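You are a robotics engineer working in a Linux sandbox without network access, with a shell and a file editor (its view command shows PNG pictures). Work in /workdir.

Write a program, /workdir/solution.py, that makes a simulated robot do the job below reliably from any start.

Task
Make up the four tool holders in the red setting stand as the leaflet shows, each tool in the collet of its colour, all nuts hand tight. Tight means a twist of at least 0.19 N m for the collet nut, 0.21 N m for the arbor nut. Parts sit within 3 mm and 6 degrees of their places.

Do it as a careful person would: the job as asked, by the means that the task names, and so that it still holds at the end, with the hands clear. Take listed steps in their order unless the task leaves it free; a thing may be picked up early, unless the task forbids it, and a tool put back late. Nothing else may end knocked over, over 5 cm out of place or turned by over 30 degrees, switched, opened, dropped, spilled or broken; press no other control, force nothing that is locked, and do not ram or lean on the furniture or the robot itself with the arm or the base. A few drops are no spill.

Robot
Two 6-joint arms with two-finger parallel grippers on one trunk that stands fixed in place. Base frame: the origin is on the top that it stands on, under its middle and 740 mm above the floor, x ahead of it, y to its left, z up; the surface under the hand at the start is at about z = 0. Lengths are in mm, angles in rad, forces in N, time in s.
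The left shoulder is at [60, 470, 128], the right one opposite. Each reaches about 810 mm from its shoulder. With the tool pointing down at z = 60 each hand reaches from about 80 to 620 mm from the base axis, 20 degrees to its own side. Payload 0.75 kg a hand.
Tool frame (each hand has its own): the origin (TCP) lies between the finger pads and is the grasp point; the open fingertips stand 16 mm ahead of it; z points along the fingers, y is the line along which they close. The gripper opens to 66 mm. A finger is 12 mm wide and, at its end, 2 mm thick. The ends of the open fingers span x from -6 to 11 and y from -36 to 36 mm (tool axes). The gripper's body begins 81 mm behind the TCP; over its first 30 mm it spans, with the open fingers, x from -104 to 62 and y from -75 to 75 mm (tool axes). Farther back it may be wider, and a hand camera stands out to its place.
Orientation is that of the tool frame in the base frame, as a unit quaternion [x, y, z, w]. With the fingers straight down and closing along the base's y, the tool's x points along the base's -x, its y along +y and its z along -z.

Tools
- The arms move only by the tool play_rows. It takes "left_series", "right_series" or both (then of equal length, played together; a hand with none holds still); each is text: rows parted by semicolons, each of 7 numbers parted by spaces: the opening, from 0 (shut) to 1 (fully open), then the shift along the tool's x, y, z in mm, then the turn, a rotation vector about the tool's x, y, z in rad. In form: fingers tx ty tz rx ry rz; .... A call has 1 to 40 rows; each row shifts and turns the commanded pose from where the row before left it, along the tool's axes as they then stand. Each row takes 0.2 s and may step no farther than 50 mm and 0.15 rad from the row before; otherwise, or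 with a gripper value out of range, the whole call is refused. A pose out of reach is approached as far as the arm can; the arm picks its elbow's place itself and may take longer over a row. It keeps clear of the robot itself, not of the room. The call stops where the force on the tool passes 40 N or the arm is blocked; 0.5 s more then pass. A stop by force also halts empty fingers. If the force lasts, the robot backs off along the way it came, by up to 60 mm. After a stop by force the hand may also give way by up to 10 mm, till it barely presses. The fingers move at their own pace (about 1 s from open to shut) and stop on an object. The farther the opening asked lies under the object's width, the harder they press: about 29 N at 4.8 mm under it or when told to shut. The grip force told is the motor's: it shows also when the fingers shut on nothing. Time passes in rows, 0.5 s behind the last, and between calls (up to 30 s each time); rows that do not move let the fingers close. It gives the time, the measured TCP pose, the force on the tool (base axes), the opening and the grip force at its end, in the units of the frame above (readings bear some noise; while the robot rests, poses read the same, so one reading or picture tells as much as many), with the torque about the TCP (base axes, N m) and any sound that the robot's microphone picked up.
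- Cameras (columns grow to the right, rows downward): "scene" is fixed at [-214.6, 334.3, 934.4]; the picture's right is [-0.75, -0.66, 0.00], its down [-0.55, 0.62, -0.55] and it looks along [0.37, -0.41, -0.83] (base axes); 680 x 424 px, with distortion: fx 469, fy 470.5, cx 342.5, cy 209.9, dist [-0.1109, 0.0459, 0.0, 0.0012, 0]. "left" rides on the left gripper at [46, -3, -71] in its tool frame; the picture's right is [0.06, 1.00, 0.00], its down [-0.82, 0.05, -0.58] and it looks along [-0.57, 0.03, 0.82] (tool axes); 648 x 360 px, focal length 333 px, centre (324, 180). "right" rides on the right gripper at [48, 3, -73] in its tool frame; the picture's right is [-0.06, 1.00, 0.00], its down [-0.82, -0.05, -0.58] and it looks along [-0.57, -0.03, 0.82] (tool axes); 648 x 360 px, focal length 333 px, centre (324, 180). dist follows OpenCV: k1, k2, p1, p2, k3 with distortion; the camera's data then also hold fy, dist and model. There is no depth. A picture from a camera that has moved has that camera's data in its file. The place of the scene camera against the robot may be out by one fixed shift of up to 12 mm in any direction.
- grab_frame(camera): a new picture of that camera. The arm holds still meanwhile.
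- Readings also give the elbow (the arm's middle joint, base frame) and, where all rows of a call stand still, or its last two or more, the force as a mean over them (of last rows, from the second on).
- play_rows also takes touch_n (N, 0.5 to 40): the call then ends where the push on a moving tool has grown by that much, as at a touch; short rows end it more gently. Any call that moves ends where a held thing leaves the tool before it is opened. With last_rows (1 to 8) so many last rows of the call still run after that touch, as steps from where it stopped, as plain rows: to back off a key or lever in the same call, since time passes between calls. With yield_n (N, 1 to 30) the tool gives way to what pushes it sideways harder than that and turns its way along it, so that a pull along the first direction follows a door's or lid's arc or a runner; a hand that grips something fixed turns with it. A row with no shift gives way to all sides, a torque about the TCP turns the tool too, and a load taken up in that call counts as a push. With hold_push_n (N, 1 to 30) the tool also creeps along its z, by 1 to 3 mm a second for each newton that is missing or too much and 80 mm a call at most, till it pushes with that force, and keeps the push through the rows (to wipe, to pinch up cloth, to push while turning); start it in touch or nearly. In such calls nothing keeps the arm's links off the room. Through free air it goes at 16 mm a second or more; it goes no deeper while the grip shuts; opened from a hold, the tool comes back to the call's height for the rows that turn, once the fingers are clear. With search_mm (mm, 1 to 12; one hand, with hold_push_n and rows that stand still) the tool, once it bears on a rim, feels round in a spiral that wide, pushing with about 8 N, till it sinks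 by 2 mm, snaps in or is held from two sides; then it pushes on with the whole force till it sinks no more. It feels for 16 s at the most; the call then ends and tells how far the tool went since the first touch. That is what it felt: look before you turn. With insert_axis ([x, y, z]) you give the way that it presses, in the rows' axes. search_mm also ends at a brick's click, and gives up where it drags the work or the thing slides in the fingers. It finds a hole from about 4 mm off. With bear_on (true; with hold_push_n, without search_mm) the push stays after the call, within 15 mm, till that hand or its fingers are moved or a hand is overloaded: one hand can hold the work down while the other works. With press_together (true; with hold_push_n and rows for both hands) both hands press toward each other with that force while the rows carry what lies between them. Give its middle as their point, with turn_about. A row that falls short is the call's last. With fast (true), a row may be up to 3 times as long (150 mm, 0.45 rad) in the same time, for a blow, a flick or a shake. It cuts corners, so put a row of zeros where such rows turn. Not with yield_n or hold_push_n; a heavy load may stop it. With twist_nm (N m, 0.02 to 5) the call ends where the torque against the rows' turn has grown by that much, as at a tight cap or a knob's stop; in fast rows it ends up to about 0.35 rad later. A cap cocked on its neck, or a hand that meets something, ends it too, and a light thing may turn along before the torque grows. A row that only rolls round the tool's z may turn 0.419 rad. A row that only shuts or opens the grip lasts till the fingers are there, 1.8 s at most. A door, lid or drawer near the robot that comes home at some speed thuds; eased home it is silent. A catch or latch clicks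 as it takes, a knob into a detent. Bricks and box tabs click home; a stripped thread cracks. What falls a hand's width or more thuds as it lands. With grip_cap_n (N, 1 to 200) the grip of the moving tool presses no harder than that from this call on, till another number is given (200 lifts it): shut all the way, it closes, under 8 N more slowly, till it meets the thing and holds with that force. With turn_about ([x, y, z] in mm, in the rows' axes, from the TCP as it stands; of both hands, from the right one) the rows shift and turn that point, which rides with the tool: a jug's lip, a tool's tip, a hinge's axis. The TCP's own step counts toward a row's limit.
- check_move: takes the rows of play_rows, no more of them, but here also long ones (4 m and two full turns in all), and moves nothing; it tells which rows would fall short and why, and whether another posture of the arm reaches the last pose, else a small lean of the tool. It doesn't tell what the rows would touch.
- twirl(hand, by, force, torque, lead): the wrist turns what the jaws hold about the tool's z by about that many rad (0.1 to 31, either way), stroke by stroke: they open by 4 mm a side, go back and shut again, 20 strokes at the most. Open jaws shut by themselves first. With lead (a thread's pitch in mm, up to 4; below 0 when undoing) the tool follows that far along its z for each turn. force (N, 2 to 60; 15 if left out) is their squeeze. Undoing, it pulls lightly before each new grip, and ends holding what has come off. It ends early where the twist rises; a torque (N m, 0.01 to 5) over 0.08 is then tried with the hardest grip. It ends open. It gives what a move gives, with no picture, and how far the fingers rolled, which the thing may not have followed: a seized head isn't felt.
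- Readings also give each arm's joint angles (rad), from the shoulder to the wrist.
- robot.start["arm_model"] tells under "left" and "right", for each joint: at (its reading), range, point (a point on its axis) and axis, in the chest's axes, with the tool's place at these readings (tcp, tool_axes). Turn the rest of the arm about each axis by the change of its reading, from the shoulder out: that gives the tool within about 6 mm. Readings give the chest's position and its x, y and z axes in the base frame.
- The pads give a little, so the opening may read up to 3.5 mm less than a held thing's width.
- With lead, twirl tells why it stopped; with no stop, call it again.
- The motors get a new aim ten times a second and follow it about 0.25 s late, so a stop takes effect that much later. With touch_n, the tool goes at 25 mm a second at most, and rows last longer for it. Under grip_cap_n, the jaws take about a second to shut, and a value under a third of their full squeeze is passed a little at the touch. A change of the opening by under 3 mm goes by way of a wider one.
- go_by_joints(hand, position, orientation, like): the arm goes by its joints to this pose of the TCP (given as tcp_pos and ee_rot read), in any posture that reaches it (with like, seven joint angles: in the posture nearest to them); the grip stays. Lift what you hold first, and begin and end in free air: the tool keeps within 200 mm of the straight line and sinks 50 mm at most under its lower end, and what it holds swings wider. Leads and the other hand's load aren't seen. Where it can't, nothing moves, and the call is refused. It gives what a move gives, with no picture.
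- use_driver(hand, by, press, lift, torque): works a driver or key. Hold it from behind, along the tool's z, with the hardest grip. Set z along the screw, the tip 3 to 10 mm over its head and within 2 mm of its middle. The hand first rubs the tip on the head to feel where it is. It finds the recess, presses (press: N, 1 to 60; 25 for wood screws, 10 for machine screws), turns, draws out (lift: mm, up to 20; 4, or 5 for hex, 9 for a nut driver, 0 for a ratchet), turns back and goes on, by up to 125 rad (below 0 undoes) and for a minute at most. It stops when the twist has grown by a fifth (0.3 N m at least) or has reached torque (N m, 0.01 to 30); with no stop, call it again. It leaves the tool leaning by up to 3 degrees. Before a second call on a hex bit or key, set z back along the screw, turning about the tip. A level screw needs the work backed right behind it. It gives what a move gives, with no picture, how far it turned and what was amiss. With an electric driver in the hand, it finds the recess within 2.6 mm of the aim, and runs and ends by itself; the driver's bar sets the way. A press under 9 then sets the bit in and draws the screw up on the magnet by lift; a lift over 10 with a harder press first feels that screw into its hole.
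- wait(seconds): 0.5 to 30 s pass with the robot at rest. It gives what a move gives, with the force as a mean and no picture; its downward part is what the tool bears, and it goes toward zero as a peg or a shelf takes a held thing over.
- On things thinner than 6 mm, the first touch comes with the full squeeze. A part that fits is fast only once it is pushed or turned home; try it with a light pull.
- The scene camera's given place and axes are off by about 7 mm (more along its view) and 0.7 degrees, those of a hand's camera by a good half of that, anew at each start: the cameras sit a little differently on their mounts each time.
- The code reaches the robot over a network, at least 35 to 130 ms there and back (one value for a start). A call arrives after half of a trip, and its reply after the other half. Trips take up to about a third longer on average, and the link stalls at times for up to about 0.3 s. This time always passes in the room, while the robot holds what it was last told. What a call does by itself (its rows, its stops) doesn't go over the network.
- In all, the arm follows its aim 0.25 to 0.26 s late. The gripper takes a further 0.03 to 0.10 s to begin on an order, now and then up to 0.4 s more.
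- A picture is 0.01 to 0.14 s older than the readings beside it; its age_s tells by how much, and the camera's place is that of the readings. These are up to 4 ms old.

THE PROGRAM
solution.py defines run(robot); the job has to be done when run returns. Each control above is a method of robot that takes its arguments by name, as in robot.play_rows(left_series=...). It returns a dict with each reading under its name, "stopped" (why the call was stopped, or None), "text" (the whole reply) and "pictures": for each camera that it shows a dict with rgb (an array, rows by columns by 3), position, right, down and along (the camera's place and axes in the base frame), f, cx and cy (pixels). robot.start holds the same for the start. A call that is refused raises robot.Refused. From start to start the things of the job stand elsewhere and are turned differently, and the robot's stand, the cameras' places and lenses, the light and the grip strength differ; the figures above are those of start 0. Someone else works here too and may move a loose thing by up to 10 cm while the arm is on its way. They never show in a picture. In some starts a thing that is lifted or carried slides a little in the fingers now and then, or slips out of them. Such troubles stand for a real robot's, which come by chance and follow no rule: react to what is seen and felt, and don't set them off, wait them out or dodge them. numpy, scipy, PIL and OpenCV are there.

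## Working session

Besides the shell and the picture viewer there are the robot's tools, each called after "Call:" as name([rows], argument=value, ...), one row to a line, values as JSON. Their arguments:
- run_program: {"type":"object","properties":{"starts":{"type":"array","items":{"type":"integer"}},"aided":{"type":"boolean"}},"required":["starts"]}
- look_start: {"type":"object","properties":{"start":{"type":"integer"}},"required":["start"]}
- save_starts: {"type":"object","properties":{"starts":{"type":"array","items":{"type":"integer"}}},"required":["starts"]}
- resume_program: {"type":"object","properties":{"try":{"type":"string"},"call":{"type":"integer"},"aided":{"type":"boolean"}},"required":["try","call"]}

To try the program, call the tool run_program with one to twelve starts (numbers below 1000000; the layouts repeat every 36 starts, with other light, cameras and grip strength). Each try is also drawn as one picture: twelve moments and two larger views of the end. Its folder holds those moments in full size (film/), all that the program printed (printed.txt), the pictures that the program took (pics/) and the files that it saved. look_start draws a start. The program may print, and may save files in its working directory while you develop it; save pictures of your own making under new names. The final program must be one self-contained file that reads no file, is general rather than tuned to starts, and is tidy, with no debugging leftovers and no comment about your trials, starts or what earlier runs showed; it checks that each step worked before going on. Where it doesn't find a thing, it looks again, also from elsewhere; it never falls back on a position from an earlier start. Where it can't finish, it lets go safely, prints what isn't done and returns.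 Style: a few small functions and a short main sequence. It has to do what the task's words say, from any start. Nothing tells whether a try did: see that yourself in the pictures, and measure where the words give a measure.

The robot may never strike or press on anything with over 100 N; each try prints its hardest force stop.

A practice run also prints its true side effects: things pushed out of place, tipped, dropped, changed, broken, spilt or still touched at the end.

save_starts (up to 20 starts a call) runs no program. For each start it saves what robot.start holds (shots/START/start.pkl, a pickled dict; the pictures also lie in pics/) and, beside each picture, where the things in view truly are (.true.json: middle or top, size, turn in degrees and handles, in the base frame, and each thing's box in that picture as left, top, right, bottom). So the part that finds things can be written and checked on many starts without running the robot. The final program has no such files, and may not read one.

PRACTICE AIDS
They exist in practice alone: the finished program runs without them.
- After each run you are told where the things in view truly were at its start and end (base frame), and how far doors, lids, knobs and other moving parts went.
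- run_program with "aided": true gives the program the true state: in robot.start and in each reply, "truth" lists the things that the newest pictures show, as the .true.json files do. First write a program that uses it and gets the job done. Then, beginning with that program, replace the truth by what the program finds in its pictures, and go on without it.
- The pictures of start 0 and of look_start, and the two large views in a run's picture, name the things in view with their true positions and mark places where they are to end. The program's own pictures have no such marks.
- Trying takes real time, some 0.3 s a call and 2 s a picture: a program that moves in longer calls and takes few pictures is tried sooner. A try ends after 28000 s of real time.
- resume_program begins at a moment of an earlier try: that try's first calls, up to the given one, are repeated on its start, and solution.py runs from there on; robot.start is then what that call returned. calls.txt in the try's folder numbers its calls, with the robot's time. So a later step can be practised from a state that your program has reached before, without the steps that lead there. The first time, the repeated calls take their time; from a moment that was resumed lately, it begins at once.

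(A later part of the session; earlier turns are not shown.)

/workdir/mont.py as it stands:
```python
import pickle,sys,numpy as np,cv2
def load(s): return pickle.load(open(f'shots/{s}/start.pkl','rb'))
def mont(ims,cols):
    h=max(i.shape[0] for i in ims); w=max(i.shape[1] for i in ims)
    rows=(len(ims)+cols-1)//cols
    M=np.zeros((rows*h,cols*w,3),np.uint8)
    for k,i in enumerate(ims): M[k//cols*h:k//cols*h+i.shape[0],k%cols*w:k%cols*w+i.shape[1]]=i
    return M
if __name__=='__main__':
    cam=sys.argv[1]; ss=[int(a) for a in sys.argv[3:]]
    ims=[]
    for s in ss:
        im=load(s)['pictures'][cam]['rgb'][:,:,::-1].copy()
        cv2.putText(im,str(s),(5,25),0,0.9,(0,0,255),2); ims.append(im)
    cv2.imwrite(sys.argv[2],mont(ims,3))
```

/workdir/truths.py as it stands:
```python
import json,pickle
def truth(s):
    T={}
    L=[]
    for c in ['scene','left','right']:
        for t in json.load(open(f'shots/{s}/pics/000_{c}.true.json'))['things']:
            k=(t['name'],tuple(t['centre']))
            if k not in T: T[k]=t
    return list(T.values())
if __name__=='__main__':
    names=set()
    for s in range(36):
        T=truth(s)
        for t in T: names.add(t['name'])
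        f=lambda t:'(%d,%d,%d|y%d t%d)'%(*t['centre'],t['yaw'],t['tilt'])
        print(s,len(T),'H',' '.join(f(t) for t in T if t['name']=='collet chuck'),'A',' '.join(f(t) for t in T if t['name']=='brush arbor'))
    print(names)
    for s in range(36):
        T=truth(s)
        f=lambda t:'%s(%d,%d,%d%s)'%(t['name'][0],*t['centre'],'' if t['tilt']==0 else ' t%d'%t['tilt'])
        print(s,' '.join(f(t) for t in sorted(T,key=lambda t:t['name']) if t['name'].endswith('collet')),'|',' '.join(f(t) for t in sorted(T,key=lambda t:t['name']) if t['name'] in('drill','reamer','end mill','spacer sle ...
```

```bash
cd /workdir; cat > solution.py <<'E'
import numpy as np, cv2, pickle
from scipy.spatial.transform import Rotation as Rot
def q(pitch, yaw=0):
    R = Rot.from_euler('z', yaw, degrees=True)*Rot.from_euler('y', -pitch, degrees=True)*Rot.from_quat([0,1,0,0])
    return list(R.as_quat())
def run(robot):
    print(robot.start.keys())
    print([a for a in dir(robot) if not a.startswith('_')])
    print(robot.start.get('truth'))
    r=robot.go_by_joints(hand='left',position=[300,350,300],orientation=q(0))
    print(r['text'])
    for k,(p,pitch) in enumerate([([400,-70,230],25),([450,-140,220],25),([450,-50,220],25),([450,40,220],25),([430,-140,150],25),([430,-50,150],25),([430,40,150],25)]):
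        try:
            r=robot.go_by_joints(hand='right',position=p,orientation=q(pitch))
            print(r['text'])
            r=robot.grab_frame(camera='right')
            print(r['text'], r.keys())
            cv2.imwrite(f'leaf{k}.png', cv2.resize(r['pictures']['right']['rgb'][::-1,::-1,::-1],None,fx=2,fy=2,interpolation=cv2.INTER_CUBIC))
        except robot.Refused as e:
            print('refused',e)
    print(r.get('truth'))
E
```

```text
(no output)
```

Call:
run_program(starts=[0], aided=true)

```text
start 0: the program ran to its end; ended at 8 s after 13 calls; force stops 0; side effects: none; picture: runs/004_start0/film.png
truly, at the start (base frame, mm): collet chuck middle [167.0, 158.0, 22.0], turned -90.0 degrees; yellow collet middle [491.0, -497.0, 17.0], turned -177.0 degrees; drill middle [415.0, -369.0, 56.0], turned -88.0 degrees; collet chuck middle [185.0, 236.0, 22.0], turned 129.0 degrees; blue collet middle [502.0, -370.0, 17.0], turned 143.0 degrees; reamer middle [410.0, -225.0, 58.0], turned -88.0 degrees; collet chuck middle [376.0, -5.0, 20.0], turned 145.0 degrees; green collet middle [438.0, -116.0, 17.0], turned -142.0 degrees; end mill middle [412.0, -297.0, 50.0], turned -88.0 degrees; brush arbor middle [373.0, 217.0, 23.0], turned -111.0 degrees; spacer sleeve middle [206.0, -205.0, 32.0], turned -88.0 degrees; deburring brush middle [208.0, -275.0, 31.0], turned -88.0 degrees; brush washer middle [211.0, -348.0, 29.0], turned -88.0 degrees; collet nut middle [356.0, -210.0, 35.0], turned 162.0 degrees; collet nut middle [293.0, -302.0, 35.0], turned -88.0 degrees; collet nut middle [307.0, -393.0, 35.0], turned -164.0 degrees
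truly, at the end (base frame, mm): collet chuck middle [167.0, 158.0, 22.0], turned -90.0 degrees; drill middle [415.0, -369.0, 56.0], turned -88.0 degrees; collet chuck middle [185.0, 236.0, 22.0], turned 129.0 degrees; reamer middle [410.0, -225.0, 58.0], turned -88.0 degrees; collet chuck middle [376.0, -5.0, 20.0], turned 145.0 degrees; green collet middle [438.0, -116.0, 17.0], turned -142.0 degrees; end mill middle [412.0, -297.0, 50.0], turned -88.0 degrees; brush arbor middle [373.0, 217.0, 23.0], turned -111.0 degrees; spacer sleeve middle [206.0, -205.0, 32.0], turned -88.0 degrees; deburring brush middle [208.0, -275.0, 31.0], turned -88.0 degrees; brush washer middle [211.0, -348.0, 29.0], turned -88.0 degrees; collet nut middle [356.0, -210.0, 35.0], turned 162.0 degrees; collet nut middle [293.0, -302.0, 35.0], turned -88.0 degrees; collet nut middle [307.0, -393.0, 35.0], turned -164.0 degrees; arbor nut middle [214.0, -407.0, 31.0], turned -88.0 degrees; tool leaflet middle [593.0, -64.0, 133.0], turned -84.0 degrees
0, 1.108, -0.37, 1.265, 1.038]
right_elbow: [177.6, -294.6, 353.2]
chest position: [-0.0, -0.0, 127.8]
chest axes: [[1.0, 0.0, 0.0], [0.0, 1.0, 0.0], [0.0, 0.0, 1.0]]
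taken dict_keys(['stopped', 'text', 'taken', 'truth', 'pictures'])
refused it found no way there; nothing moved
[{'name': 'collet chuck', 'centre': [167.0, 158.0, 22.0], 'size': [43.0, 45.0, 126.0], 'yaw': -90.0, 'tilt': 90, 'foot_top_z': [0.0, 43.0]}, {'name': 'yellow collet', 'centre': [491.0, -497.0, 17.0], 'size': [25.0, 25.0, 34.0], 'yaw': -177.0, 'tilt': 0, 'foot_top_z': [0.0, 34.0]}, {'name': 'drill', 'centre': [415.0, -369.0, 56.0], 'size': [8.0, 8.0, 95.0], 'yaw': -88.0, 'tilt': 0, 'foot_top_z': [8.0, 103.0]}, {'name': 'collet chuck', 'centre': [185.0, 236.0, 22.0], 'size': [43.0, 45.0, 126.0], 'yaw': 129.0, 'tilt': 90, 'foot_top_z': [0.0, 43.0]}, {'name': 'blue collet', 'centre': [502.0, -370.0, 17.0], 'size': [25.0, 25.0, 34.0], 'yaw': 143.0, 'tilt': 0, 'foot_top_z': [0.0, 34.0]}, {'name': 'reamer', 'centre': [410.0, -225.0, 58.0], 'size': [10.0, 10.0, 100.0], 'yaw': -88.0, 'tilt': 0, 'foot_top_z': [8.0, 108.0]}, {'name': 'collet chuck', 'centre': [376.0, -5.0, 20.0], 'size': [43.0, 45.0, 126.0], 'yaw': 145.0, 'tilt': 81, 'foot_top_z': [-11.0, 51.0]}, {'name': 'green collet', 'centre': [438.0, -116.0, 17.0], 'size': [25.0, 25.0, 34.0], 'yaw': -142.0, 'tilt': 0, 'foot_top_z': [0.0, 34.0]}, {'name': 'end mill', 'centre': [412.0, -297.0, 50.0], 'size': [12.0, 12.0, 83.0], 'yaw': -88.0, 'tilt': 0, 'foot_top_z': [8.0, 91.0]}, {'name': 'brush arbor', 'centre': [373.0, 217.0, 23.0], 'size': [43.0, 45.0, 154.0], 'yaw': -111.0, 'tilt': 90, 'foot_top_z': [-9.0, 54.0]}, {'name': 'spacer sleeve', 'centre': [206.0, -205.0, 32.0], 'size': [30.0, 30.0, 16.0], 'yaw': -88.0, 'tilt': 0, 'foot_top_z': [24.0, 40.0]}, {'name': 'deburring brush', 'centre': [208.0, -275.0, 31.0], 'size': [56.0, 56.0, 14.0], 'yaw': -88.0, 'tilt': 0, 'foot_top_z': [24.0, 38.0]}, {'name': 'brush washer',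 'centre': [211.0, -348.0, 29.0], 'size': [36.0, 36.0, 9.0], 'yaw': -88.0, 'tilt': 0, 'foot_top_z': [24.0, 33.0]}, {'name': 'collet nut', 'centre': [356.0, -210.0, 35.0], 'size': [43.0, 43.0, 22.0], 'yaw': 162.0, 'tilt': 0, 'foot_top_z': [24.0, 46.0]}, {'name': 'collet nut', 'centre': [293.0, -302.0, 35.0], 'size': [43.0, 43.0, 22.0], 'yaw': -88.0, 'tilt': 0, 'foot_top_z': [24.0, 46.0]}, {'name': 'collet nut', 'centre': [307.0, -393.0, 35.0], 'size': [43.0, 43.0, 22.0], 'yaw': -164.0, 'tilt': 0, 'foot_top_z': [24.0, 46.0]}]
```

```bash
cd /workdir; ls -R runs/004_start0; cat runs/004_start0/calls.txt; grep -v "^\[{" runs/004_start0/printed.txt | cut -c1-200| grep -E "refused|dict_keys|right_tcp|^\[|stopped|right_ee"
```

```text
runs/004_start0:
calls.txt
film
film.png
leaf0.png
leaf1.png
leaf2.png
leaf4.png
leaf5.png
pics
printed.txt
solution.py

runs/004_start0/film:
00_0s.png
01_0s.png
02_0s.png
03_5s.png
04_5s.png
05_5s.png
06_5s.png
07_5s.png
08_5s.png
09_8s.png
10_8s.png
11_8s.png

runs/004_start0/pics:
000_left.json
000_left.png
000_right.json
000_right.png
000_scene.json
000_scene.png
003_right.json
003_right.png
005_right.json
005_right.png
007_right.json
007_right.png
011_right.json
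011_right.png
013_right.json
013_right.png
1 1.3 s go_by_joints
2 2.5 s go_by_joints
3 2.5 s grab_frame
4 3.5 s go_by_joints
5 3.6 s grab_frame
6 4.9 s go_by_joints
7 5.0 s grab_frame
8 6.7 s go_by_joints
9 6.7 s grab_frame
10 8.0 s go_by_joints
11 8.0 s grab_frame
dict_keys(['stopped', 'text', 't', 'left_tcp_pos', 'left_ee_rot', 'left_wrist_force', 'left_ft_torque', 'left_finger_gap', 'left_finger_force', 'left_joint angles', 'left_elbow', 'right_tcp_pos', 'rig
['Refused', 'start']
right_tcp_pos: [309.6, -169.0, 249.1]
right_ee_rot: [-0.003, 1.0, -0.01, -0.008]
right_tcp_pos: [397.9, -72.6, 218.4]
right_ee_rot: [-0.004, 0.979, -0.011, 0.205]
taken dict_keys(['stopped', 'text', 'taken', 'truth', 'pictures'])
right_tcp_pos: [452.3, -139.4, 203.0]
right_ee_rot: [0.002, 0.979, -0.013, 0.204]
taken dict_keys(['stopped', 'text', 'taken', 'truth', 'pictures'])
right_tcp_pos: [450.1, -51.7, 207.7]
right_ee_rot: [-0.004, 0.978, -0.01, 0.206]
taken dict_keys(['stopped', 'text', 'taken', 'truth', 'pictures'])
refused it found no way there; nothing moved
right_tcp_pos: [428.0, -137.5, 133.8]
right_ee_rot: [-0.006, 0.979, -0.011, 0.206]
taken dict_keys(['stopped', 'text', 'taken', 'truth', 'pictures'])
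right_tcp_pos: [427.3, -53.6, 138.4]
right_ee_rot: [-0.004, 0.978, -0.011, 0.207]
taken dict_keys(['stopped', 'text', 'taken', 'truth', 'pictures'])
refused it found no way there; nothing moved
```

View /workdir/runs/004_start0/film.png

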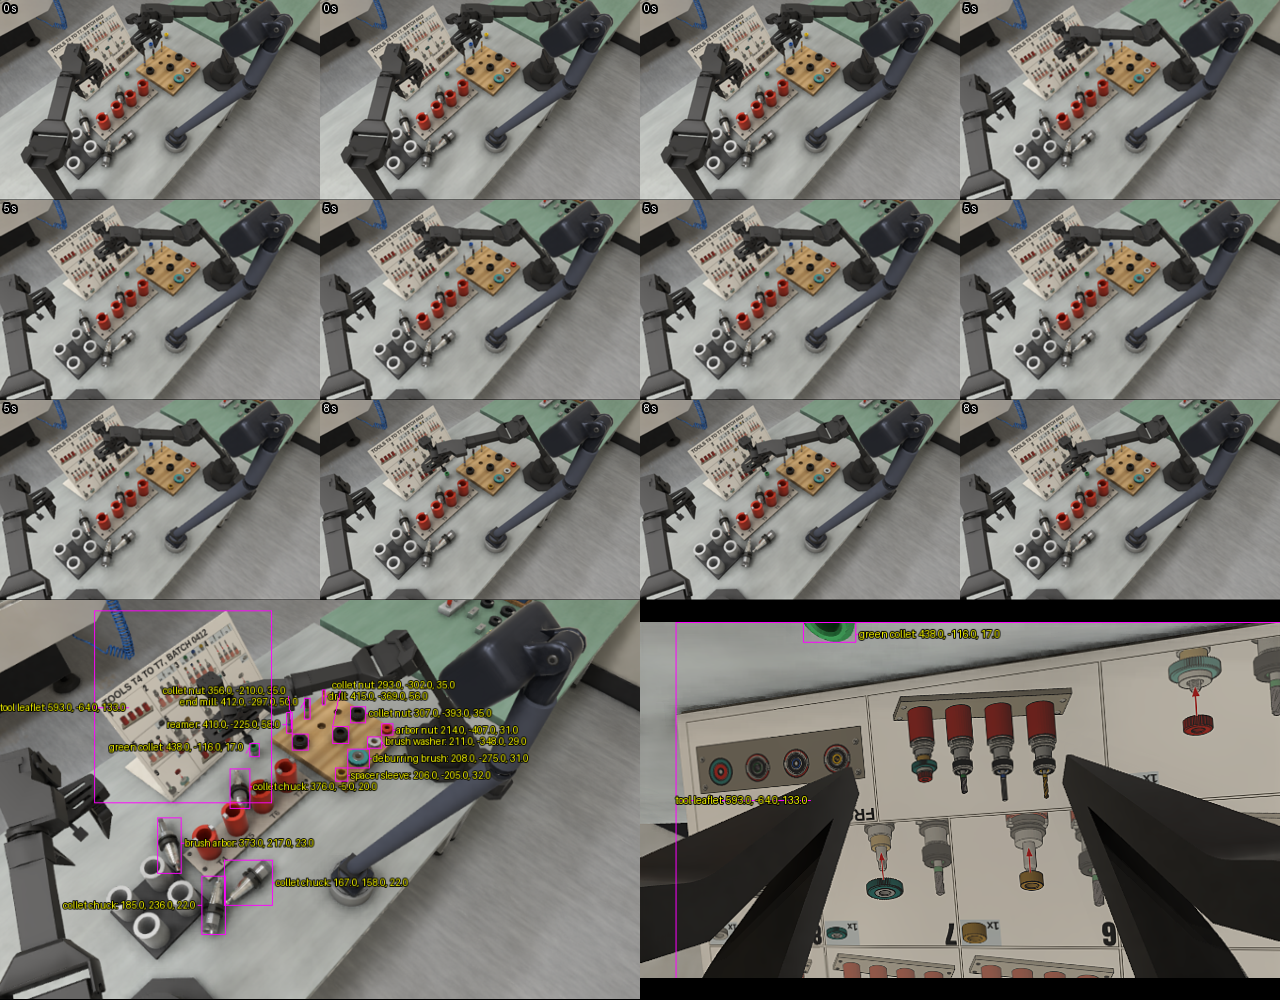

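View /workdir/runs/004_start0/leaf0.png

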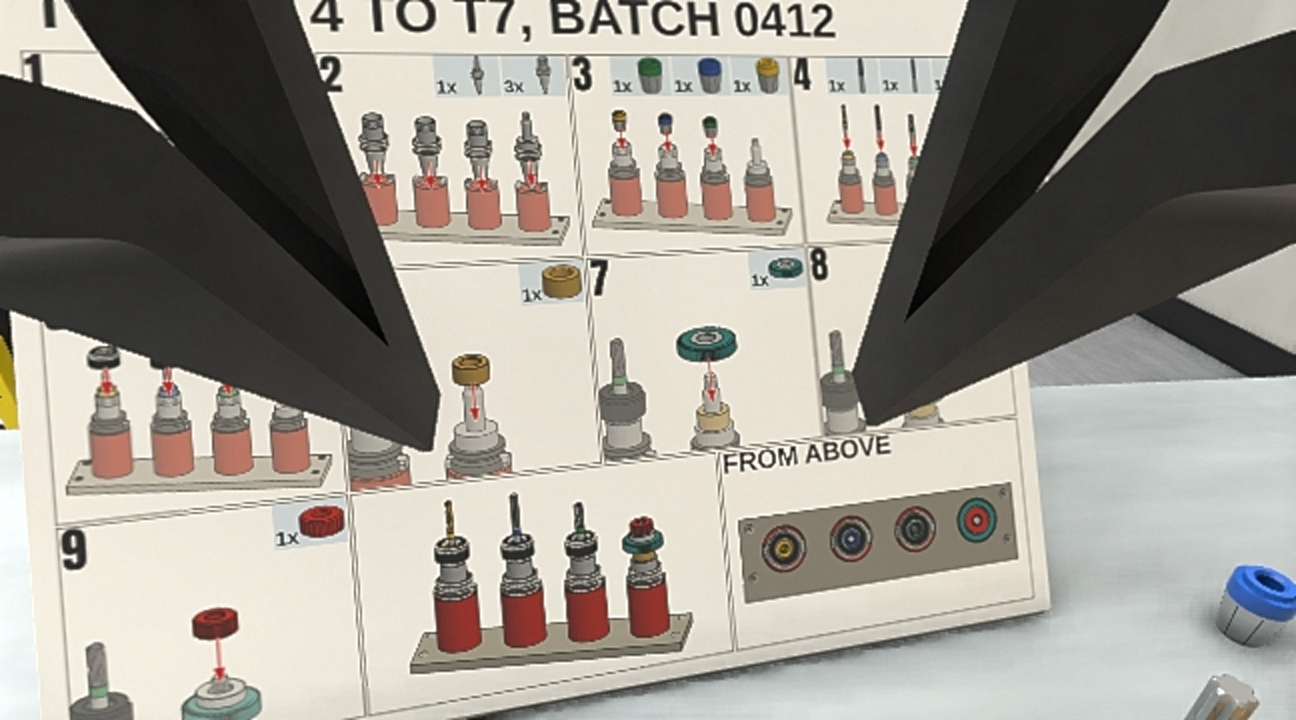

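View /workdir/runs/004_start0/leaf2.png

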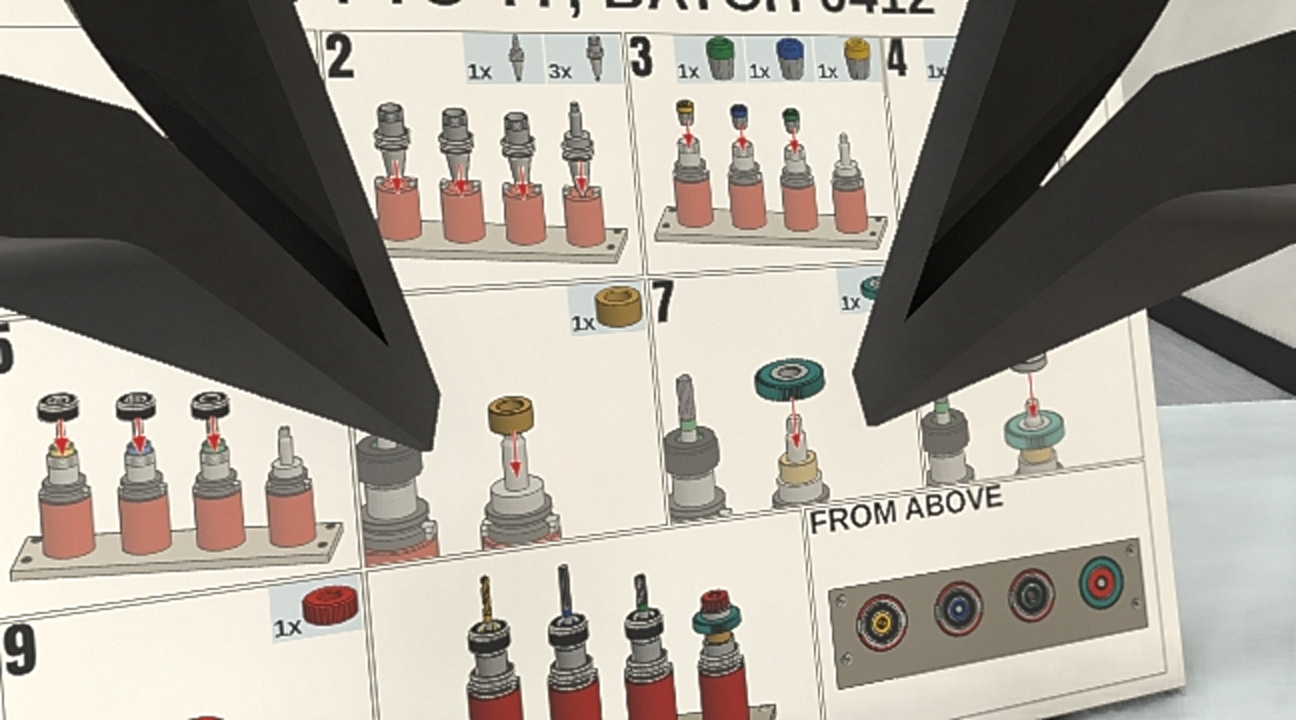

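```bash
cd /workdir
cat > solution.py <<'E'
import numpy as np, cv2, pickle, time, os
from scipy.spatial.transform import Rotation as Rot
def q(pitch, yaw=0):
    R = Rot.from_euler('z', yaw, degrees=True)*Rot.from_euler('y', -pitch, degrees=True)*Rot.from_quat([0,1,0,0])
    return list(R.as_quat())
def run(robot):
    def show(tag,r):
        R=Rot.from_quat(r['right_ee_rot'])*Rot.from_quat([0,1,0,0]).inv()
        print(tag,r['t'],r['right_tcp_pos'],np.round(R.as_rotvec(degrees=True),2),r['right_joint angles'],r['right_wrist_force'],r['right_finger_gap'],r['stopped'])
    def play(tag,rows,**k):
        r=robot.play_rows(right_series=';'.join(' '.join(map(str,x)) for x in rows),**k); show(tag,r); return r
    r=robot.go_by_joints(hand='right',position=[300,-200,220],orientation=q(0)); show('go',r)
    show('wait',robot.wait(seconds=1))
    r=play('zero',[[1,0,0,0,0,0,0]]); print(r.keys()); print(r['text'])
    for i in range(3): play('zero',[[1,0,0,0,0,0,0]])
    for i in range(8): play('x+1',[[1,1,0,0,0,0,0]])
    for i in range(12): play('x-1',[[1,-1,0,0,0,0,0]])
    for i in range(8): play('y+1',[[1,0,1,0,0,0,0]])
    for i in range(12): play('y-1',[[1,0,-1,0,0,0,0]])
    for i in range(8): play('z+2',[[1,0,0,2,0,0,0]])
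    for i in range(12): play('z-2',[[1,0,0,-2,0,0,0]])
    play('z+50',[[1,0,0,25,0,0,0]]*2)
    play('zero',[[1,0,0,0,0,0,0]])
    play('z-50',[[1,0,0,-25,0,0,0]]*2)
    play('zero',[[1,0,0,0,0,0,0]])
    r=robot.check_move(right_series='1 0 500 0 0 0 0'); print(r)
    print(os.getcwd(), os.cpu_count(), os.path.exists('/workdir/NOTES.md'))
E
```

```text
(no output)
```

Call:
run_program(starts=[0])

```text
start 0: the program ran to its end; ended at 54 s after 71 calls; force stops 0; side effects: none; picture: runs/005_start0/film.png
truly, at the start (base frame, mm): collet chuck middle [167.0, 158.0, 22.0], turned -90.0 degrees; yellow collet middle [491.0, -497.0, 17.0], turned -177.0 degrees; drill middle [415.0, -369.0, 56.0], turned -88.0 degrees; collet chuck middle [185.0, 236.0, 22.0], turned 129.0 degrees; blue collet middle [502.0, -370.0, 17.0], turned 143.0 degrees; reamer middle [410.0, -225.0, 58.0], turned -88.0 degrees; collet chuck middle [376.0, -5.0, 20.0], turned 145.0 degrees; green collet middle [438.0, -116.0, 17.0], turned -142.0 degrees; end mill middle [412.0, -297.0, 50.0], turned -88.0 degrees; brush arbor middle [373.0, 217.0, 23.0], turned -111.0 degrees; spacer sleeve middle [206.0, -205.0, 32.0], turned -88.0 degrees; deburring brush middle [208.0, -275.0, 31.0], turned -88.0 degrees; brush washer middle [211.0, -348.0, 29.0], turned -88.0 degrees; collet nut middle [356.0, -210.0, 35.0], turned 162.0 degrees; collet nut middle [293.0, -302.0, 35.0], turned -88.0 degrees; collet nut middle [307.0, -393.0, 35.0], turned -164.0 degrees
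truly, at the end (base frame, mm): collet chuck middle [167.0, 158.0, 22.0], turned -90.0 degrees; collet chuck middle [185.0, 236.0, 22.0], turned 129.0 degrees; blue collet middle [502.0, -370.0, 17.0], turned 143.0 degrees; reamer middle [410.0, -225.0, 58.0], turned -88.0 degrees; collet chuck middle [376.0, -5.0, 20.0], turned 145.0 degrees; green collet middle [438.0, -116.0, 17.0], turned -142.0 degrees; end mill middle [412.0, -297.0, 50.0], turned -88.0 degrees; brush arbor middle [373.0, 217.0, 23.0], turned -111.0 degrees; spacer sleeve middle [206.0, -205.0, 32.0], turned -88.0 degrees; deburring brush middle [208.0, -275.0, 31.0], turned -88.0 degrees; brush washer middle [211.0, -348.0, 29.0], turned -88.0 degrees; collet nut middle [356.0, -210.0, 35.0], turned 162.0 degrees; collet nut middle [293.0, -302.0, 35.0], turned -88.0 degrees; collet nut middle [307.0, -393.0, 35.0], turned -164.0 degrees; arbor nut middle [214.0, -407.0, 31.0], turned -88.0 degrees; collet board middle [305.0, -301.0, 12.0], turned -88.0 degrees
, 0.0, 1.646, -0.002, 1.492, 0.838] [1.8, 1.9, 1.1] 65.9 None
z-2 42.6 [302.2, -202.8, 196.2] [-1.15  1.03 -0.23] [0.836, 0.026, 0.0, 1.646, -0.002, 1.497, 0.838] [0.3, 1.3, -1.2] 65.9 None
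z-2 43.4 [301.0, -203.9, 196.4] [-1.49  1.26 -0.23] [0.834, 0.026, 0.0, 1.646, -0.002, 1.504, 0.838] [-0.4, 1.1, -0.6] 65.9 None
z-2 44.1 [300.9, -204.6, 197.0] [-1.72  1.37 -0.11] [0.834, 0.026, 0.0, 1.644, -0.002, 1.511, 0.838] [-0.8, -0.3, -1.6] 65.9 None
z-2 44.9 [300.8, -204.5, 198.7] [-1.72  1.37 -0.11] [0.834, 0.026, 0.0, 1.639, -0.002, 1.515, 0.838] [-1.1, -0.5, -2.9] 65.9 None
z-2 45.6 [301.3, -204.5, 201.0] [-1.6   1.26 -0.23] [0.834, 0.026, 0.0, 1.63, -0.002, 1.522, 0.838] [-1.2, -0.4, -1.9] 65.9 None
z-2 46.4 [301.4, -204.2, 204.2] [-1.6   1.26 -0.23] [0.834, 0.026, 0.0, 1.621, -0.002, 1.531, 0.838] [-0.6, 0.1, -1.5] 65.9 None
z-2 47.1 [301.0, -204.6, 204.7] [-1.72  1.37 -0.11] [0.834, 0.026, 0.0, 1.62, -0.002, 1.536, 0.838] [0.5, 0.6, -2.1] 65.9 None
z-2 47.9 [301.4, -204.2, 206.9] [-1.72  1.37 -0.11] [0.834, 0.026, 0.0, 1.613, -0.002, 1.543, 0.838] [-0.1, -0.4, -1.5] 65.9 None
z-2 48.7 [301.7, -204.0, 209.2] [-1.6   1.26 -0.23] [0.834, 0.026, 0.0, 1.604, -0.002, 1.55, 0.838] [0.1, -0.1, -2.2] 65.9 None
z-2 49.4 [301.6, -204.2, 211.3] [-1.72  1.37 -0.11] [0.834, 0.024, 0.0, 1.597, -0.002, 1.557, 0.838] [-1.0, 0.4, -2.1] 65.9 None
z-2 50.2 [301.4, -204.5, 213.3] [-1.72  1.37 -0.11] [0.834, 0.024, 0.0, 1.592, -0.002, 1.564, 0.838] [-0.3, -0.3, -2.6] 65.9 None
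z-2 50.9 [301.7, -204.0, 215.6] [-1.6   1.26 -0.23] [0.834, 0.024, 0.0, 1.583, -0.002, 1.571, 0.838] [-1.9, -0.6, -1.7] 65.9 None
z+50 51.9 [301.8, -203.5, 174.7] [-0.57  0.34 -0.23] [0.834, 0.024, 0.0, 1.719, -0.002, 1.41, 0.836] [0.1, 0.9, 0.6] 65.9 None
zero 52.6 [301.9, -203.5, 174.0] [-0.57  0.34 -0.23] [0.834, 0.024, 0.0, 1.723, -0.002, 1.407, 0.836] [-0.3, 0.9, 1.1] 65.9 None
z-50 53.6 [301.5, -204.4, 213.7] [-1.72  1.26 -0.11] [0.834, 0.024, 0.0, 1.59, -0.002, 1.566, 0.836] [0.3, -0.1, -1.7] 65.9 None
zero 54.3 [301.6, -204.6, 214.3] [-1.72  1.37 -0.23] [0.834, 0.024, 0.0, 1.588, -0.002, 1.567, 0.836] [-0.4, 0.5, -3.2] 65.9 None
{'stopped': None, 'text': 'right hand would fall short: row 1 (row 1: the arm is stretched; short by 300.0 mm and 0.0 rad; no clear posture reaches the last pose from here)', 'right hand would fall short': 'row 1 (row 1: the arm is stretched; short by 300.0 mm and 0.0 rad; no clear posture reaches the last pose from here)', 'pictures': {}}
/workdir/runs/005_start0 2 True
```

```bash
cd /workdir; d=$(ls -d runs/* | tail -1); echo $d; cat $d/printed.txt | cut -c1-420; ls $d/pics | wc -l
```

```text
runs/005_start0
go 1.1 [299.8, -196.7, 211.1] [-1.26  1.03  0.34] [0.85, 0.035, 0.0, 1.587, 0.0, 1.552, 0.845] [2.4, 2.9, 1.9] 65.9 None
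wait 2.6 [299.7, -197.1, 210.9] [-1.26  1.03  0.34] [0.85, 0.033, 0.0, 1.588, 0.0, 1.55, 0.845] [2.5, 3.3, 1.2] 65.9 None
zero 3.4 [299.7, -197.2, 210.9] [-1.26  1.03  0.34] [0.85, 0.033, 0.0, 1.59, 0.0, 1.55, 0.845] [2.6, 2.4, 1.3] 65.9 None
dict_keys(['stopped', 'text', 't', 'left_tcp_pos', 'left_ee_rot', 'left_wrist_force', 'left_mean force', 'left_ft_torque', 'left_finger_gap', 'left_finger_force', 'left_joint angles', 'left_elbow', 'right_tcp_pos', 'right_ee_rot', 'right_wrist_force', 'right_mean force', 'right_ft_torque', 'right_finger_gap', 'right_finger_force', 'right_joint angles', 'right_elbow', "right joints allow a turn about the tool's z of",
t: 3.4
left_tcp_pos: [323.5, 142.6, 248.4]
left_ee_rot: [0.003, 1.0, 0.009, -0.007]
left_wrist_force: [-0.5, 0.5, -1.2]
left_mean force: [-0.53, 1.31, -0.78]
left_ft_torque: [-0.02, -0.01, -0.04]
left_finger_gap: 66.0
left_finger_force: 0.1
left_joint angles: [0.894, 0.236, 0.0, 1.194, 0.0, 1.735, 0.887]
left_elbow: [142.4, 367.6, 407.9]
right_tcp_pos: [299.7, -197.2, 210.9]
right_ee_rot: [-0.003, 1.0, -0.011, -0.009]
right_wrist_force: [2.6, 2.4, 1.3]
right_mean force: [2.58, 3.08, 1.41]
right_ft_torque: [-0.01, 0.02, -0.03]
right_finger_gap: 65.9
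right_finger_force: 0.2
right_joint angles: [0.85, 0.033, 0.0, 1.59, 0.0, 1.55, 0.845]
right_elbow: [106.8, -418.8, 430.4]
right joints allow a turn about the tool's z of: [2.094, -3.84]
chest position: [-0.0, -0.0, 127.8]
chest axes: [[1.0, 0.0, 0.0], [0.0, 1.0, 0.0], [0.0, 0.0, 1.0]]
zero 4.1 [299.7, -197.2, 210.9] [-1.26  1.03  0.34] [0.85, 0.033, 0.0, 1.59, 0.0, 1.55, 0.845] [2.2, 2.5, 1.1] 65.9 None
zero 4.8 [299.4, -197.3, 210.9] [-1.26  1.03  0.34] [0.85, 0.033, 0.0, 1.59, 0.0, 1.55, 0.845] [1.4, 3.1, 0.8] 65.9 None
zero 5.6 [299.3, -197.4, 210.9] [-1.26  1.03  0.34] [0.85, 0.031, 0.0, 1.59, 0.0, 1.55, 0.845] [2.4, 3.3, 1.1] 65.9 None
x+1 6.3 [299.3, -197.5, 211.0] [-1.15  1.15  0.34] [0.85, 0.031, 0.0, 1.59, 0.0, 1.55, 0.843] [2.1, 3.8, 0.9] 65.9 None
x+1 7.1 [298.8, -198.2, 211.2] [-1.15  1.15  0.34] [0.85, 0.028, 0.0, 1.593, 0.0, 1.548, 0.843] [3.1, 2.3, 1.8] 65.9 None
x+1 7.9 [298.4, -198.9, 211.5] [-1.15  1.15  0.34] [0.85, 0.026, 0.0, 1.597, 0.0, 1.548, 0.843] [3.3, 2.9, 1.8] 65.9 None
x+1 8.6 [297.5, -199.5, 210.7] [-1.26  1.15  0.34] [0.85, 0.023, 0.0, 1.602, 0.0, 1.546, 0.843] [1.9, 3.1, 1.5] 65.9 None
x+1 9.4 [297.0, -200.0, 211.1] [-1.26  1.15  0.34] [0.85, 0.021, 0.0, 1.604, 0.0, 1.546, 0.845] [2.7, 2.4, 1.7] 65.9 None
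x+1 10.1 [296.3, -200.2, 211.0] [-1.26  1.15  0.34] [0.852, 0.017, 0.0, 1.607, 0.0, 1.546, 0.845] [4.3, 3.5, 1.0] 65.9 None
x+1 10.9 [295.5, -200.3, 211.1] [-1.26  1.15  0.34] [0.853, 0.016, 0.0, 1.609, 0.0, 1.546, 0.846] [3.0, 3.7, 1.1] 65.9 None
x+1 11.6 [294.5, -200.7, 211.0] [-1.26  1.15  0.34] [0.855, 0.014, 0.0, 1.611, 0.0, 1.546, 0.848] [2.6, 2.7, 0.9] 65.9 None
x-1 12.4 [294.4, -200.7, 211.0] [-1.26  1.15  0.34] [0.855, 0.014, 0.0, 1.613, 0.0, 1.546, 0.848] [1.4, 0.9, 0.8] 65.9 None
x-1 13.1 [294.4, -200.7, 211.0] [-1.26  1.15  0.34] [0.855, 0.014, 0.0, 1.613, 0.0, 1.546, 0.848] [1.1, 1.5, 0.1] 65.9 None
x-1 13.9 [294.3, -200.7, 211.0] [-1.26  1.15  0.34] [0.855, 0.014, 0.0, 1.613, 0.0, 1.546, 0.848] [0.2, 0.3, 0.4] 65.9 None
x-1 14.6 [294.4, -200.7, 211.1] [-1.26  1.15  0.34] [0.855, 0.014, 0.0, 1.613, 0.0, 1.546, 0.848] [-0.6, -0.8, -1.4] 65.9 None
x-1 15.4 [294.4, -200.7, 211.2] [-1.26  1.15  0.34] [0.855, 0.012, 0.0, 1.611, 0.0, 1.546, 0.848] [-0.1, -0.6, -0.7] 65.9 None
x-1 16.1 [294.5, -200.6, 211.2] [-1.15  1.15  0.34] [0.855, 0.014, 0.0, 1.611, 0.0, 1.546, 0.848] [-2.5, -0.7, -1.2] 65.9 None
x-1 16.9 [294.6, -200.6, 211.3] [-1.15  1.15  0.34] [0.855, 0.014, 0.0, 1.611, 0.0, 1.546, 0.848] [-2.5, -2.2, -1.3] 65.9 None
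x-1 17.8 [296.2, -200.4, 212.0] [-1.03  1.03  0.34] [0.852, 0.014, 0.0, 1.607, 0.0, 1.546, 0.845] [-1.9, -2.7, -1.8] 65.9 None
x-1 18.6 [296.9, -200.9, 212.2] [-1.03  0.92  0.23] [0.85, 0.014, 0.0, 1.607, 0.0, 1.546, 0.845] [-1.6, -1.5, -1.1] 65.9 None
x-1 19.3 [298.1, -200.8, 212.9] [-1.03  0.8   0.11] [0.846, 0.016, 0.0, 1.602, 0.0, 1.546, 0.845] [-3.5, -3.2, -2.6] 65.9 None
x-1 20.1 [299.0, -201.3, 213.1] [-1.03  0.8   0.  ] [0.845, 0.016, 0.0, 1.602, 0.0, 1.546, 0.845] [-2.5, -1.8, -1.8] 65.9 None
x-1 20.8 [299.6, -200.4, 212.6] [-1.03  0.8  -0.11] [0.845, 0.021, 0.0, 1.599, 0.0, 1.546, 0.845] [-3.2, -1.7, -2.1] 65.9 None
y+1 21.6 [299.8, -200.4, 212.7] [-1.03  0.8  -0.11] [0.845, 0.021, 0.0, 1.599, 0.0, 1.546, 0.845] [-3.5, -2.1, -1.6] 65.9 None
y+1 22.3 [300.6, -199.4, 212.6] [-1.03  0.8  -0.11] [0.845, 0.024, 0.0, 1.593, 0.0, 1.546, 0.845] [-3.1, -2.7, -2.2] 65.9 None
y+1 23.1 [301.0, -199.0, 212.5] [-1.03  0.8  -0.11] [0.845, 0.026, 0.0, 1.592, 0.0, 1.546, 0.845] [-2.0, -1.7, -0.8] 65.9 None
y+1 23.9 [301.6, -198.6, 212.3] [-1.03  0.8  -0.11] [0.845, 0.028, 0.0, 1.59, 0.0, 1.546, 0.845] [-2.5, -2.9, -2.5] 65.9 None
y+1 24.6 [302.1, -197.8, 212.5] [-1.03  0.8  -0.11] [0.845, 0.031, 0.0, 1.585, 0.0, 1.548, 0.845] [-1.3, -2.9, -2.7] 65.9 None
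y+1 25.4 [302.8, -197.1, 212.4] [-1.03  0.8  -0.11] [0.845, 0.035, 0.0, 1.581, 0.0, 1.548, 0.846] [-2.1, -2.9, -1.7] 65.9 None
y+1 26.1 [303.2, -196.6, 211.9] [-1.15  0.8  -0.11] [0.845, 0.038, 0.0, 1.58, 0.0, 1.548, 0.846] [-2.8, -2.6, -2.0] 65.9 None
y+1 26.9 [303.4, -195.6, 212.5] [-1.03  0.8  -0.23] [0.846, 0.04, 0.0, 1.576, 0.0, 1.548, 0.848] [-2.7, -3.1, -2.8] 65.9 None
y-1 27.6 [303.4, -195.5, 212.6] [-1.03  0.8  -0.23] [0.846, 0.04, 0.0, 1.574, -0.002, 1.548, 0.848] [-1.4, -3.2, -2.0] 65.9 None
y-1 28.4 [303.4, -195.5, 212.7] [-1.03  0.8  -0.23] [0.846, 0.04, 0.0, 1.574, -0.002, 1.55, 0.848] [-0.4, -1.0, -1.6] 65.9 None
y-1 29.1 [303.4, -195.5, 212.7] [-1.03  0.8  -0.23] [0.846, 0.04, 0.0, 1.574, -0.002, 1.55, 0.848] [-0.3, 0.3, -0.8] 65.9 None
y-1 29.9 [303.6, -195.3, 212.7] [-1.03  0.69 -0.23] [0.846, 0.04, 0.0, 1.574, -0.002, 1.548, 0.848] [1.5, 0.9, 1.0] 65.9 None
y-1 30.6 [303.6, -195.3, 212.7] [-1.03  0.69 -0.23] [0.846, 0.04, 0.0, 1.574, -0.002, 1.548, 0.848] [0.7, 1.9, 1.5] 65.9 None
y-1 31.4 [303.6, -195.4, 212.6] [-1.03  0.69 -0.23] [0.846, 0.04, 0.0, 1.574, -0.002, 1.548, 0.848] [2.5, 2.7, 0.6] 65.9 None
y-1 32.1 [303.7, -195.7, 212.6] [-1.03  0.69 -0.11] [0.845, 0.04, 0.0, 1.576, -0.002, 1.548, 0.846] [2.5, 2.2, 0.9] 65.9 None
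y-1 32.9 [303.0, -196.4, 211.4] [-1.26  0.92 -0.11] [0.845, 0.04, 0.0, 1.58, -0.002, 1.548, 0.846] [2.9, 2.9, 1.5] 65.9 None
y-1 33.6 [303.4, -198.6, 211.0] [-1.26  0.92 -0.23] [0.841, 0.035, 0.0, 1.585, -0.002, 1.548, 0.843] [2.2, 3.6, 1.1] 65.9 None
y-1 34.4 [303.5, -199.0, 210.9] [-1.26  0.92 -0.23] [0.84, 0.035, 0.0, 1.587, -0.002, 1.546, 0.841] [2.0, 4.1, 1.1] 65.9 None
y-1 35.1 [303.1, -200.0, 211.0] [-1.26  0.92 -0.23] [0.84, 0.031, 0.0, 1.592, -0.002, 1.546, 0.841] [2.9, 3.8, 1.5] 65.9 None
y-1 35.9 [303.4, -200.4, 211.2] [-1.26  0.92 -0.23] [0.838, 0.03, 0.0, 1.592, -0.002, 1.546, 0.84] [2.9, 3.2, 1.6] 65.9 None
z+2 36.6 [303.3, -201.2, 209.6] [-1.26  0.92 -0.23] [0.836, 0.03, 0.0, 1.599, -0.002, 1.541, 0.838] [2.4, 3.6, 1.1] 65.9 None
z+2 37.4 [303.1, -201.6, 207.6] [-1.26  1.03 -0.23] [0.836, 0.028, 0.0, 1.606, -0.002, 1.536, 0.838] [2.6, 2.6, 1.7] 65.9 None
z+2 38.1 [303.4, -201.7, 206.1] [-1.15  0.8  -0.23] [0.836, 0.028, 0.0, 1.611, -0.002, 1.527, 0.838] [2.4, 3.0, 0.5] 65.9 None
z+2 38.9 [303.1, -201.6, 203.2] [-1.15  0.92 -0.23] [0.836, 0.028, 0.0, 1.621, -0.002, 1.518, 0.838] [2.5, 3.5, 1.3] 65.9 None
z+2 39.6 [302.8, -201.8, 201.7] [-1.15  0.92 -0.23] [0.836, 0.028, 0.0, 1.627, -0.002, 1.513, 0.838] [2.1, 3.7, 1.0] 65.9 None
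z+2 40.4 [303.1, -201.9, 200.0] [-1.15  0.8  -0.23] [0.836, 0.028, 0.0, 1.632, -0.002, 1.506, 0.838] [1.5, 2.7, 1.0] 65.9 None
z+2 41.1 [302.7, -202.3, 197.7] [-1.15  0.92 -0.23] [0.836, 0.028, 0.0, 1.641, -0.002, 1.499, 0.838] [1.9, 3.0, 1.3] 65.9 None
z+2 41.9 [302.8, -202.0, 196.1] [-1.03  0.8  -0.23] [0.836, 0.028, 0.0, 1.646, -0.002, 1.492, 0.838] [1.8, 1.9, 1.1] 65.9 None
z-2 42.6 [302.2, -202.8, 196.2] [-1.15  1.03 -0.23] [0.836, 0.026, 0.0, 1.646, -0.002, 1.497, 0.838] [0.3, 1.3, -1.2] 65.9 None
z-2 43.4 [301.0, -203.9, 196.4] [-1.49  1.26 -0.23] [0.834, 0.026, 0.0, 1.646, -0.002, 1.504, 0.838] [-0.4, 1.1, -0.6] 65.9 None
z-2 44.1 [300.9, -204.6, 197.0] [-1.72  1.37 -0.11] [0.834, 0.026, 0.0, 1.644, -0.002, 1.511, 0.838] [-0.8, -0.3, -1.6] 65.9 None
z-2 44.9 [300.8, -204.5, 198.7] [-1.72  1.37 -0.11] [0.834, 0.026, 0.0, 1.639, -0.002, 1.515, 0.838] [-1.1, -0.5, -2.9] 65.9 None
z-2 45.6 [301.3, -204.5, 201.0] [-1.6   1.26 -0.23] [0.834, 0.026, 0.0, 1.63, -0.002, 1.522, 0.838] [-1.2, -0.4, -1.9] 65.9 None
z-2 46.4 [301.4, -204.2, 204.2] [-1.6   1.26 -0.23] [0.834, 0.026, 0.0, 1.621, -0.002, 1.531, 0.838] [-0.6, 0.1, -1.5] 65.9 None
z-2 47.1 [301.0, -204.6, 204.7] [-1.72  1.37 -0.11] [0.834, 0.026, 0.0, 1.62, -0.002, 1.536, 0.838] [0.5, 0.6, -2.1] 65.9 None
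z-2 47.9 [301.4, -204.2, 206.9] [-1.72  1.37 -0.11] [0.834, 0.026, 0.0, 1.613, -0.002, 1.543, 0.838] [-0.1, -0.4, -1.5] 65.9 None
z-2 48.7 [301.7, -204.0, 209.2] [-1.6   1.26 -0.23] [0.834, 0.026, 0.0, 1.604, -0.002, 1.55, 0.838] [0.1, -0.1, -2.2] 65.9 None
z-2 49.4 [301.6, -204.2, 211.3] [-1.72  1.37 -0.11] [0.834, 0.024, 0.0, 1.597, -0.002, 1.557, 0.838] [-1.0, 0.4, -2.1] 65.9 None
z-2 50.2 [301.4, -204.5, 213.3] [-1.72  1.37 -0.11] [0.834, 0.024, 0.0, 1.592, -0.002, 1.564, 0.838] [-0.3, -0.3, -2.6] 65.9 None
z-2 50.9 [301.7, -204.0, 215.6] [-1.6   1.26 -0.23] [0.834, 0.024, 0.0, 1.583, -0.002, 1.571, 0.838] [-1.9, -0.6, -1.7] 65.9 None
z+50 51.9 [301.8, -203.5, 174.7] [-0.57  0.34 -0.23] [0.834, 0.024, 0.0, 1.719, -0.002, 1.41, 0.836] [0.1, 0.9, 0.6] 65.9 None
zero 52.6 [301.9, -203.5, 174.0] [-0.57  0.34 -0.23] [0.834, 0.024, 0.0, 1.723, -0.002, 1.407, 0.836] [-0.3, 0.9, 1.1] 65.9 None
z-50 53.6 [301.5, -204.4, 213.7] [-1.72  1.26 -0.11] [0.834, 0.024, 0.0, 1.59, -0.002, 1.566, 0.836] [0.3, -0.1, -1.7] 65.9 None
zero 54.3 [301.6, -204.6, 214.3] [-1.72  1.37 -0.23] [0.834, 0.024, 0.0, 1.588, -0.002, 1.567, 0.836] [-0.4, 0.5, -3.2] 65.9 None
{'stopped': None, 'text': 'right hand would fall short: row 1 (row 1: the arm is stretched; short by 300.0 mm and 0.0 rad; no clear posture reaches the last pose from here)', 'right hand would fall short': 'row 1 (row 1: the arm is stretched; short by 300.0 mm and 0.0 rad; no clear posture reaches the last pose from here)', 'pictures': {}}
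/workdir/runs/005_start0 2 True
6
```

```bash
cd /workdir; mkdir -p dev; cat > dev/k0.py <<'E'
import numpy as np, cv2, pickle, time
from scipy.spatial.transform import Rotation as Rot
J6=[0,1,3,4,5,6]
def pose(R,p):
    T=np.eye(4); T[:3,:3]=R; T[:3,3]=p; return T
def rot(v): return cv2.Rodrigues(np.asarray(v,float))[0]
def rotvec(R): return Rot.from_matrix(R).as_rotvec()
def inv(T): return pose(T[:3,:3].T,-T[:3,:3].T@T[:3,3])
DOWN=np.diag([-1.,1,-1])
def ori(yaw=0,pitch=0,roll=0):
    return rot([0,0,np.radians(yaw)])@rot([0,-np.radians(pitch),0])@DOWN@rot([0,0,np.radians(roll)])
class Kin:
    def __init__(s,start,side):
        m=start['arm_model'][side]; c=np.array(start['chest position'])
        s.at=np.array(m['at'])[J6]; s.pt=np.array(m['point'])[J6]+c
        s.ax=np.array(m['axis'])[J6]; s.ax/=np.linalg.norm(s.ax,axis=1)[:,None]
        s.rng=np.array(m['range'])[J6]
        s.T0=pose(Rot.from_matrix(np.array(m['tool_axes']).T).as_matrix(),np.array(m['tcp'])+c)
    def fk(s,q,jac=False):
        T=np.eye(4); A=[];P=[]
        for a,p,d in zip(s.ax,s.pt,q-s.at):
            A.append(T[:3,:3]@a); P.append(T[:3,:3]@p+T[:3,3])
            R=rot(a*d); T=T@pose(R,p-R@p)
        T=T@s.T0
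        if not jac: return T
        A=np.array(A);P=np.array(P)
        return T,np.vstack([np.cross(A,T[:3,3]-P).T,A.T])
    def ik(s,T,q):
        q=np.array(q,float)
        W=np.array([1,1,1,200,200,200.])
        for i in range(60):
            F,J=s.fk(q,True)
            e=np.r_[T[:3,3]-F[:3,3],rotvec(T[:3,:3]@F[:3,:3].T)]*W
            if np.linalg.norm(e)<1e-3: break
            J=J*W[:,None]
            d=np.linalg.solve(J.T@J+np.eye(6)*1,J.T@e); q+=d*min(1,0.3/np.abs(d).max())
        return q,np.linalg.norm(e)
class Arm:
    def __init__(s,robot,side):
        s.robot=robot; s.side=side; s.k=Kin(robot.start,side); s.r=robot.start; s.grip=1.; s.cmd=s.read(); s.log=[]
    def read(s): return pose(Rot.from_quat(s.r[s.side+'_ee_rot']).as_matrix(),s.r[s.side+'_tcp_pos'])
    def q(s): return np.array(s.r[s.side+'_joint angles'])[J6]
    def go(s,T):
        s.r=s.robot.go_by_joints(hand=s.side,position=list(T[:3,3]),orientation=list(Rot.from_matrix(T[:3,:3]).as_quat())); s.cmd=T.copy()
    def play(s,Ts,**kw):
        rows=[]
        for T in Ts:
            D=inv(s.cmd)@T; rows.append(' '.join('%.5f'%v for v in [s.grip,*D[:3,3],*rotvec(D[:3,:3])])); s.cmd=T.copy()
        for i in range(0,len(rows),40):
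            s.r=s.robot.play_rows(**{s.side+'_series':';'.join(rows[i:i+40])},**kw)
    def line(s,T,step=30,A=None):
        A=s.cmd if A is None else A
        v=rotvec(A[:3,:3].T@T[:3,:3]); d=T[:3,3]-A[:3,3]
        n=int(max(np.linalg.norm(d)/step,np.linalg.norm(v)/0.14))+1
        return [pose(A[:3,:3]@rot(v*i/n),A[:3,3]+d*i/n) for i in range(1,n+1)]
    def snap(s,tag=None):
        r=s.robot.grab_frame(camera=s.side); p=r['pictures'][s.side]
        s.log.append(dict(tag=tag,side=s.side,pic=p,T=s.read(),q=s.q(),cmd=s.cmd.copy(),truth=r.get('truth'),gap=s.r[s.side+'_finger_gap'])); return p
E
cat > dev/e1.py <<'E'
def run(robot):
    L,R=Arm(robot,'left'),Arm(robot,'right')
    L.go(pose(ori(),[300,400,300]))
    for i,(p,yaw,pitch) in enumerate([([300,-100,200],0,-20),([290,-50,180],0,-35),([270,-60,130],0,-10),([200,-50,150],0,10),([290,-130,150],60,0),([300,-120,120],60,30),
        ([330,-300,200],0,-30),([330,-300,150],0,-35),([380,-300,140],0,0),([330,-300,70],0,30),([210,-260,90],0,-30),([210,-370,90],0,-30),([340,-210,90],0,-30),([430,-116,70],0,-30),([400,-116,50],0,20),([160,-300,70],0,20),([375,-10,130],0,-30)]):
        T=pose(ori(yaw,pitch),p)
        q,e=R.k.ik(T,R.q())
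        try:
            R.play(R.line(pose(T[:3,:3],[p[0],p[1],200]),A=R.cmd) if i else R.line(T)); R.play(R.line(T)+[T])
        except robot.Refused as ex: print(ex); continue
        print(i,np.round(e,2),R.r['stopped'],np.round(R.q()-q,3),np.round(R.k.fk(R.q())[:3,3]-R.read()[:3,3],1))
        R.snap(i)
        T=R.cmd.copy(); T[2,3]=200; R.play(R.line(T))
    R.go(pose(ori(),[300,-400,300]))
    for i,(p,yaw,pitch) in enumerate([([290,100,200],0,-30),([290,130,150],0,-35),([167,158,110],0,-35),([185,236,110],0,-35),([373,217,130],0,-35),([373,217,130],-90,-35),([167,158,110],-90,-35),([200,100,110],0,30)]):
        T=pose(ori(yaw,pitch),p)
        q,e=L.k.ik(T,L.q())
        L.play(L.line(pose(T[:3,:3],[p[0],p[1],200]),A=L.cmd)); L.play(L.line(T)+[T])
        print(i,np.round(e,2),L.r['stopped'],np.round(L.q()-q,3),np.round(L.k.fk(L.q())[:3,3]-L.read()[:3,3],1))
        L.snap(i)
        T=L.cmd.copy(); T[2,3]=200; L.play(L.line(T))
    pickle.dump(R.log+L.log,open('log.pkl','wb'))
    print({t['name']:(t['centre'],t['size'],t['yaw']) for l in R.log+L.log for t in l['truth'] if 'coll' not in t['name'] or 'board' in t['name']})
E
cat dev/k0.py dev/e1.py > solution.py
```

```text
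(no output)
```

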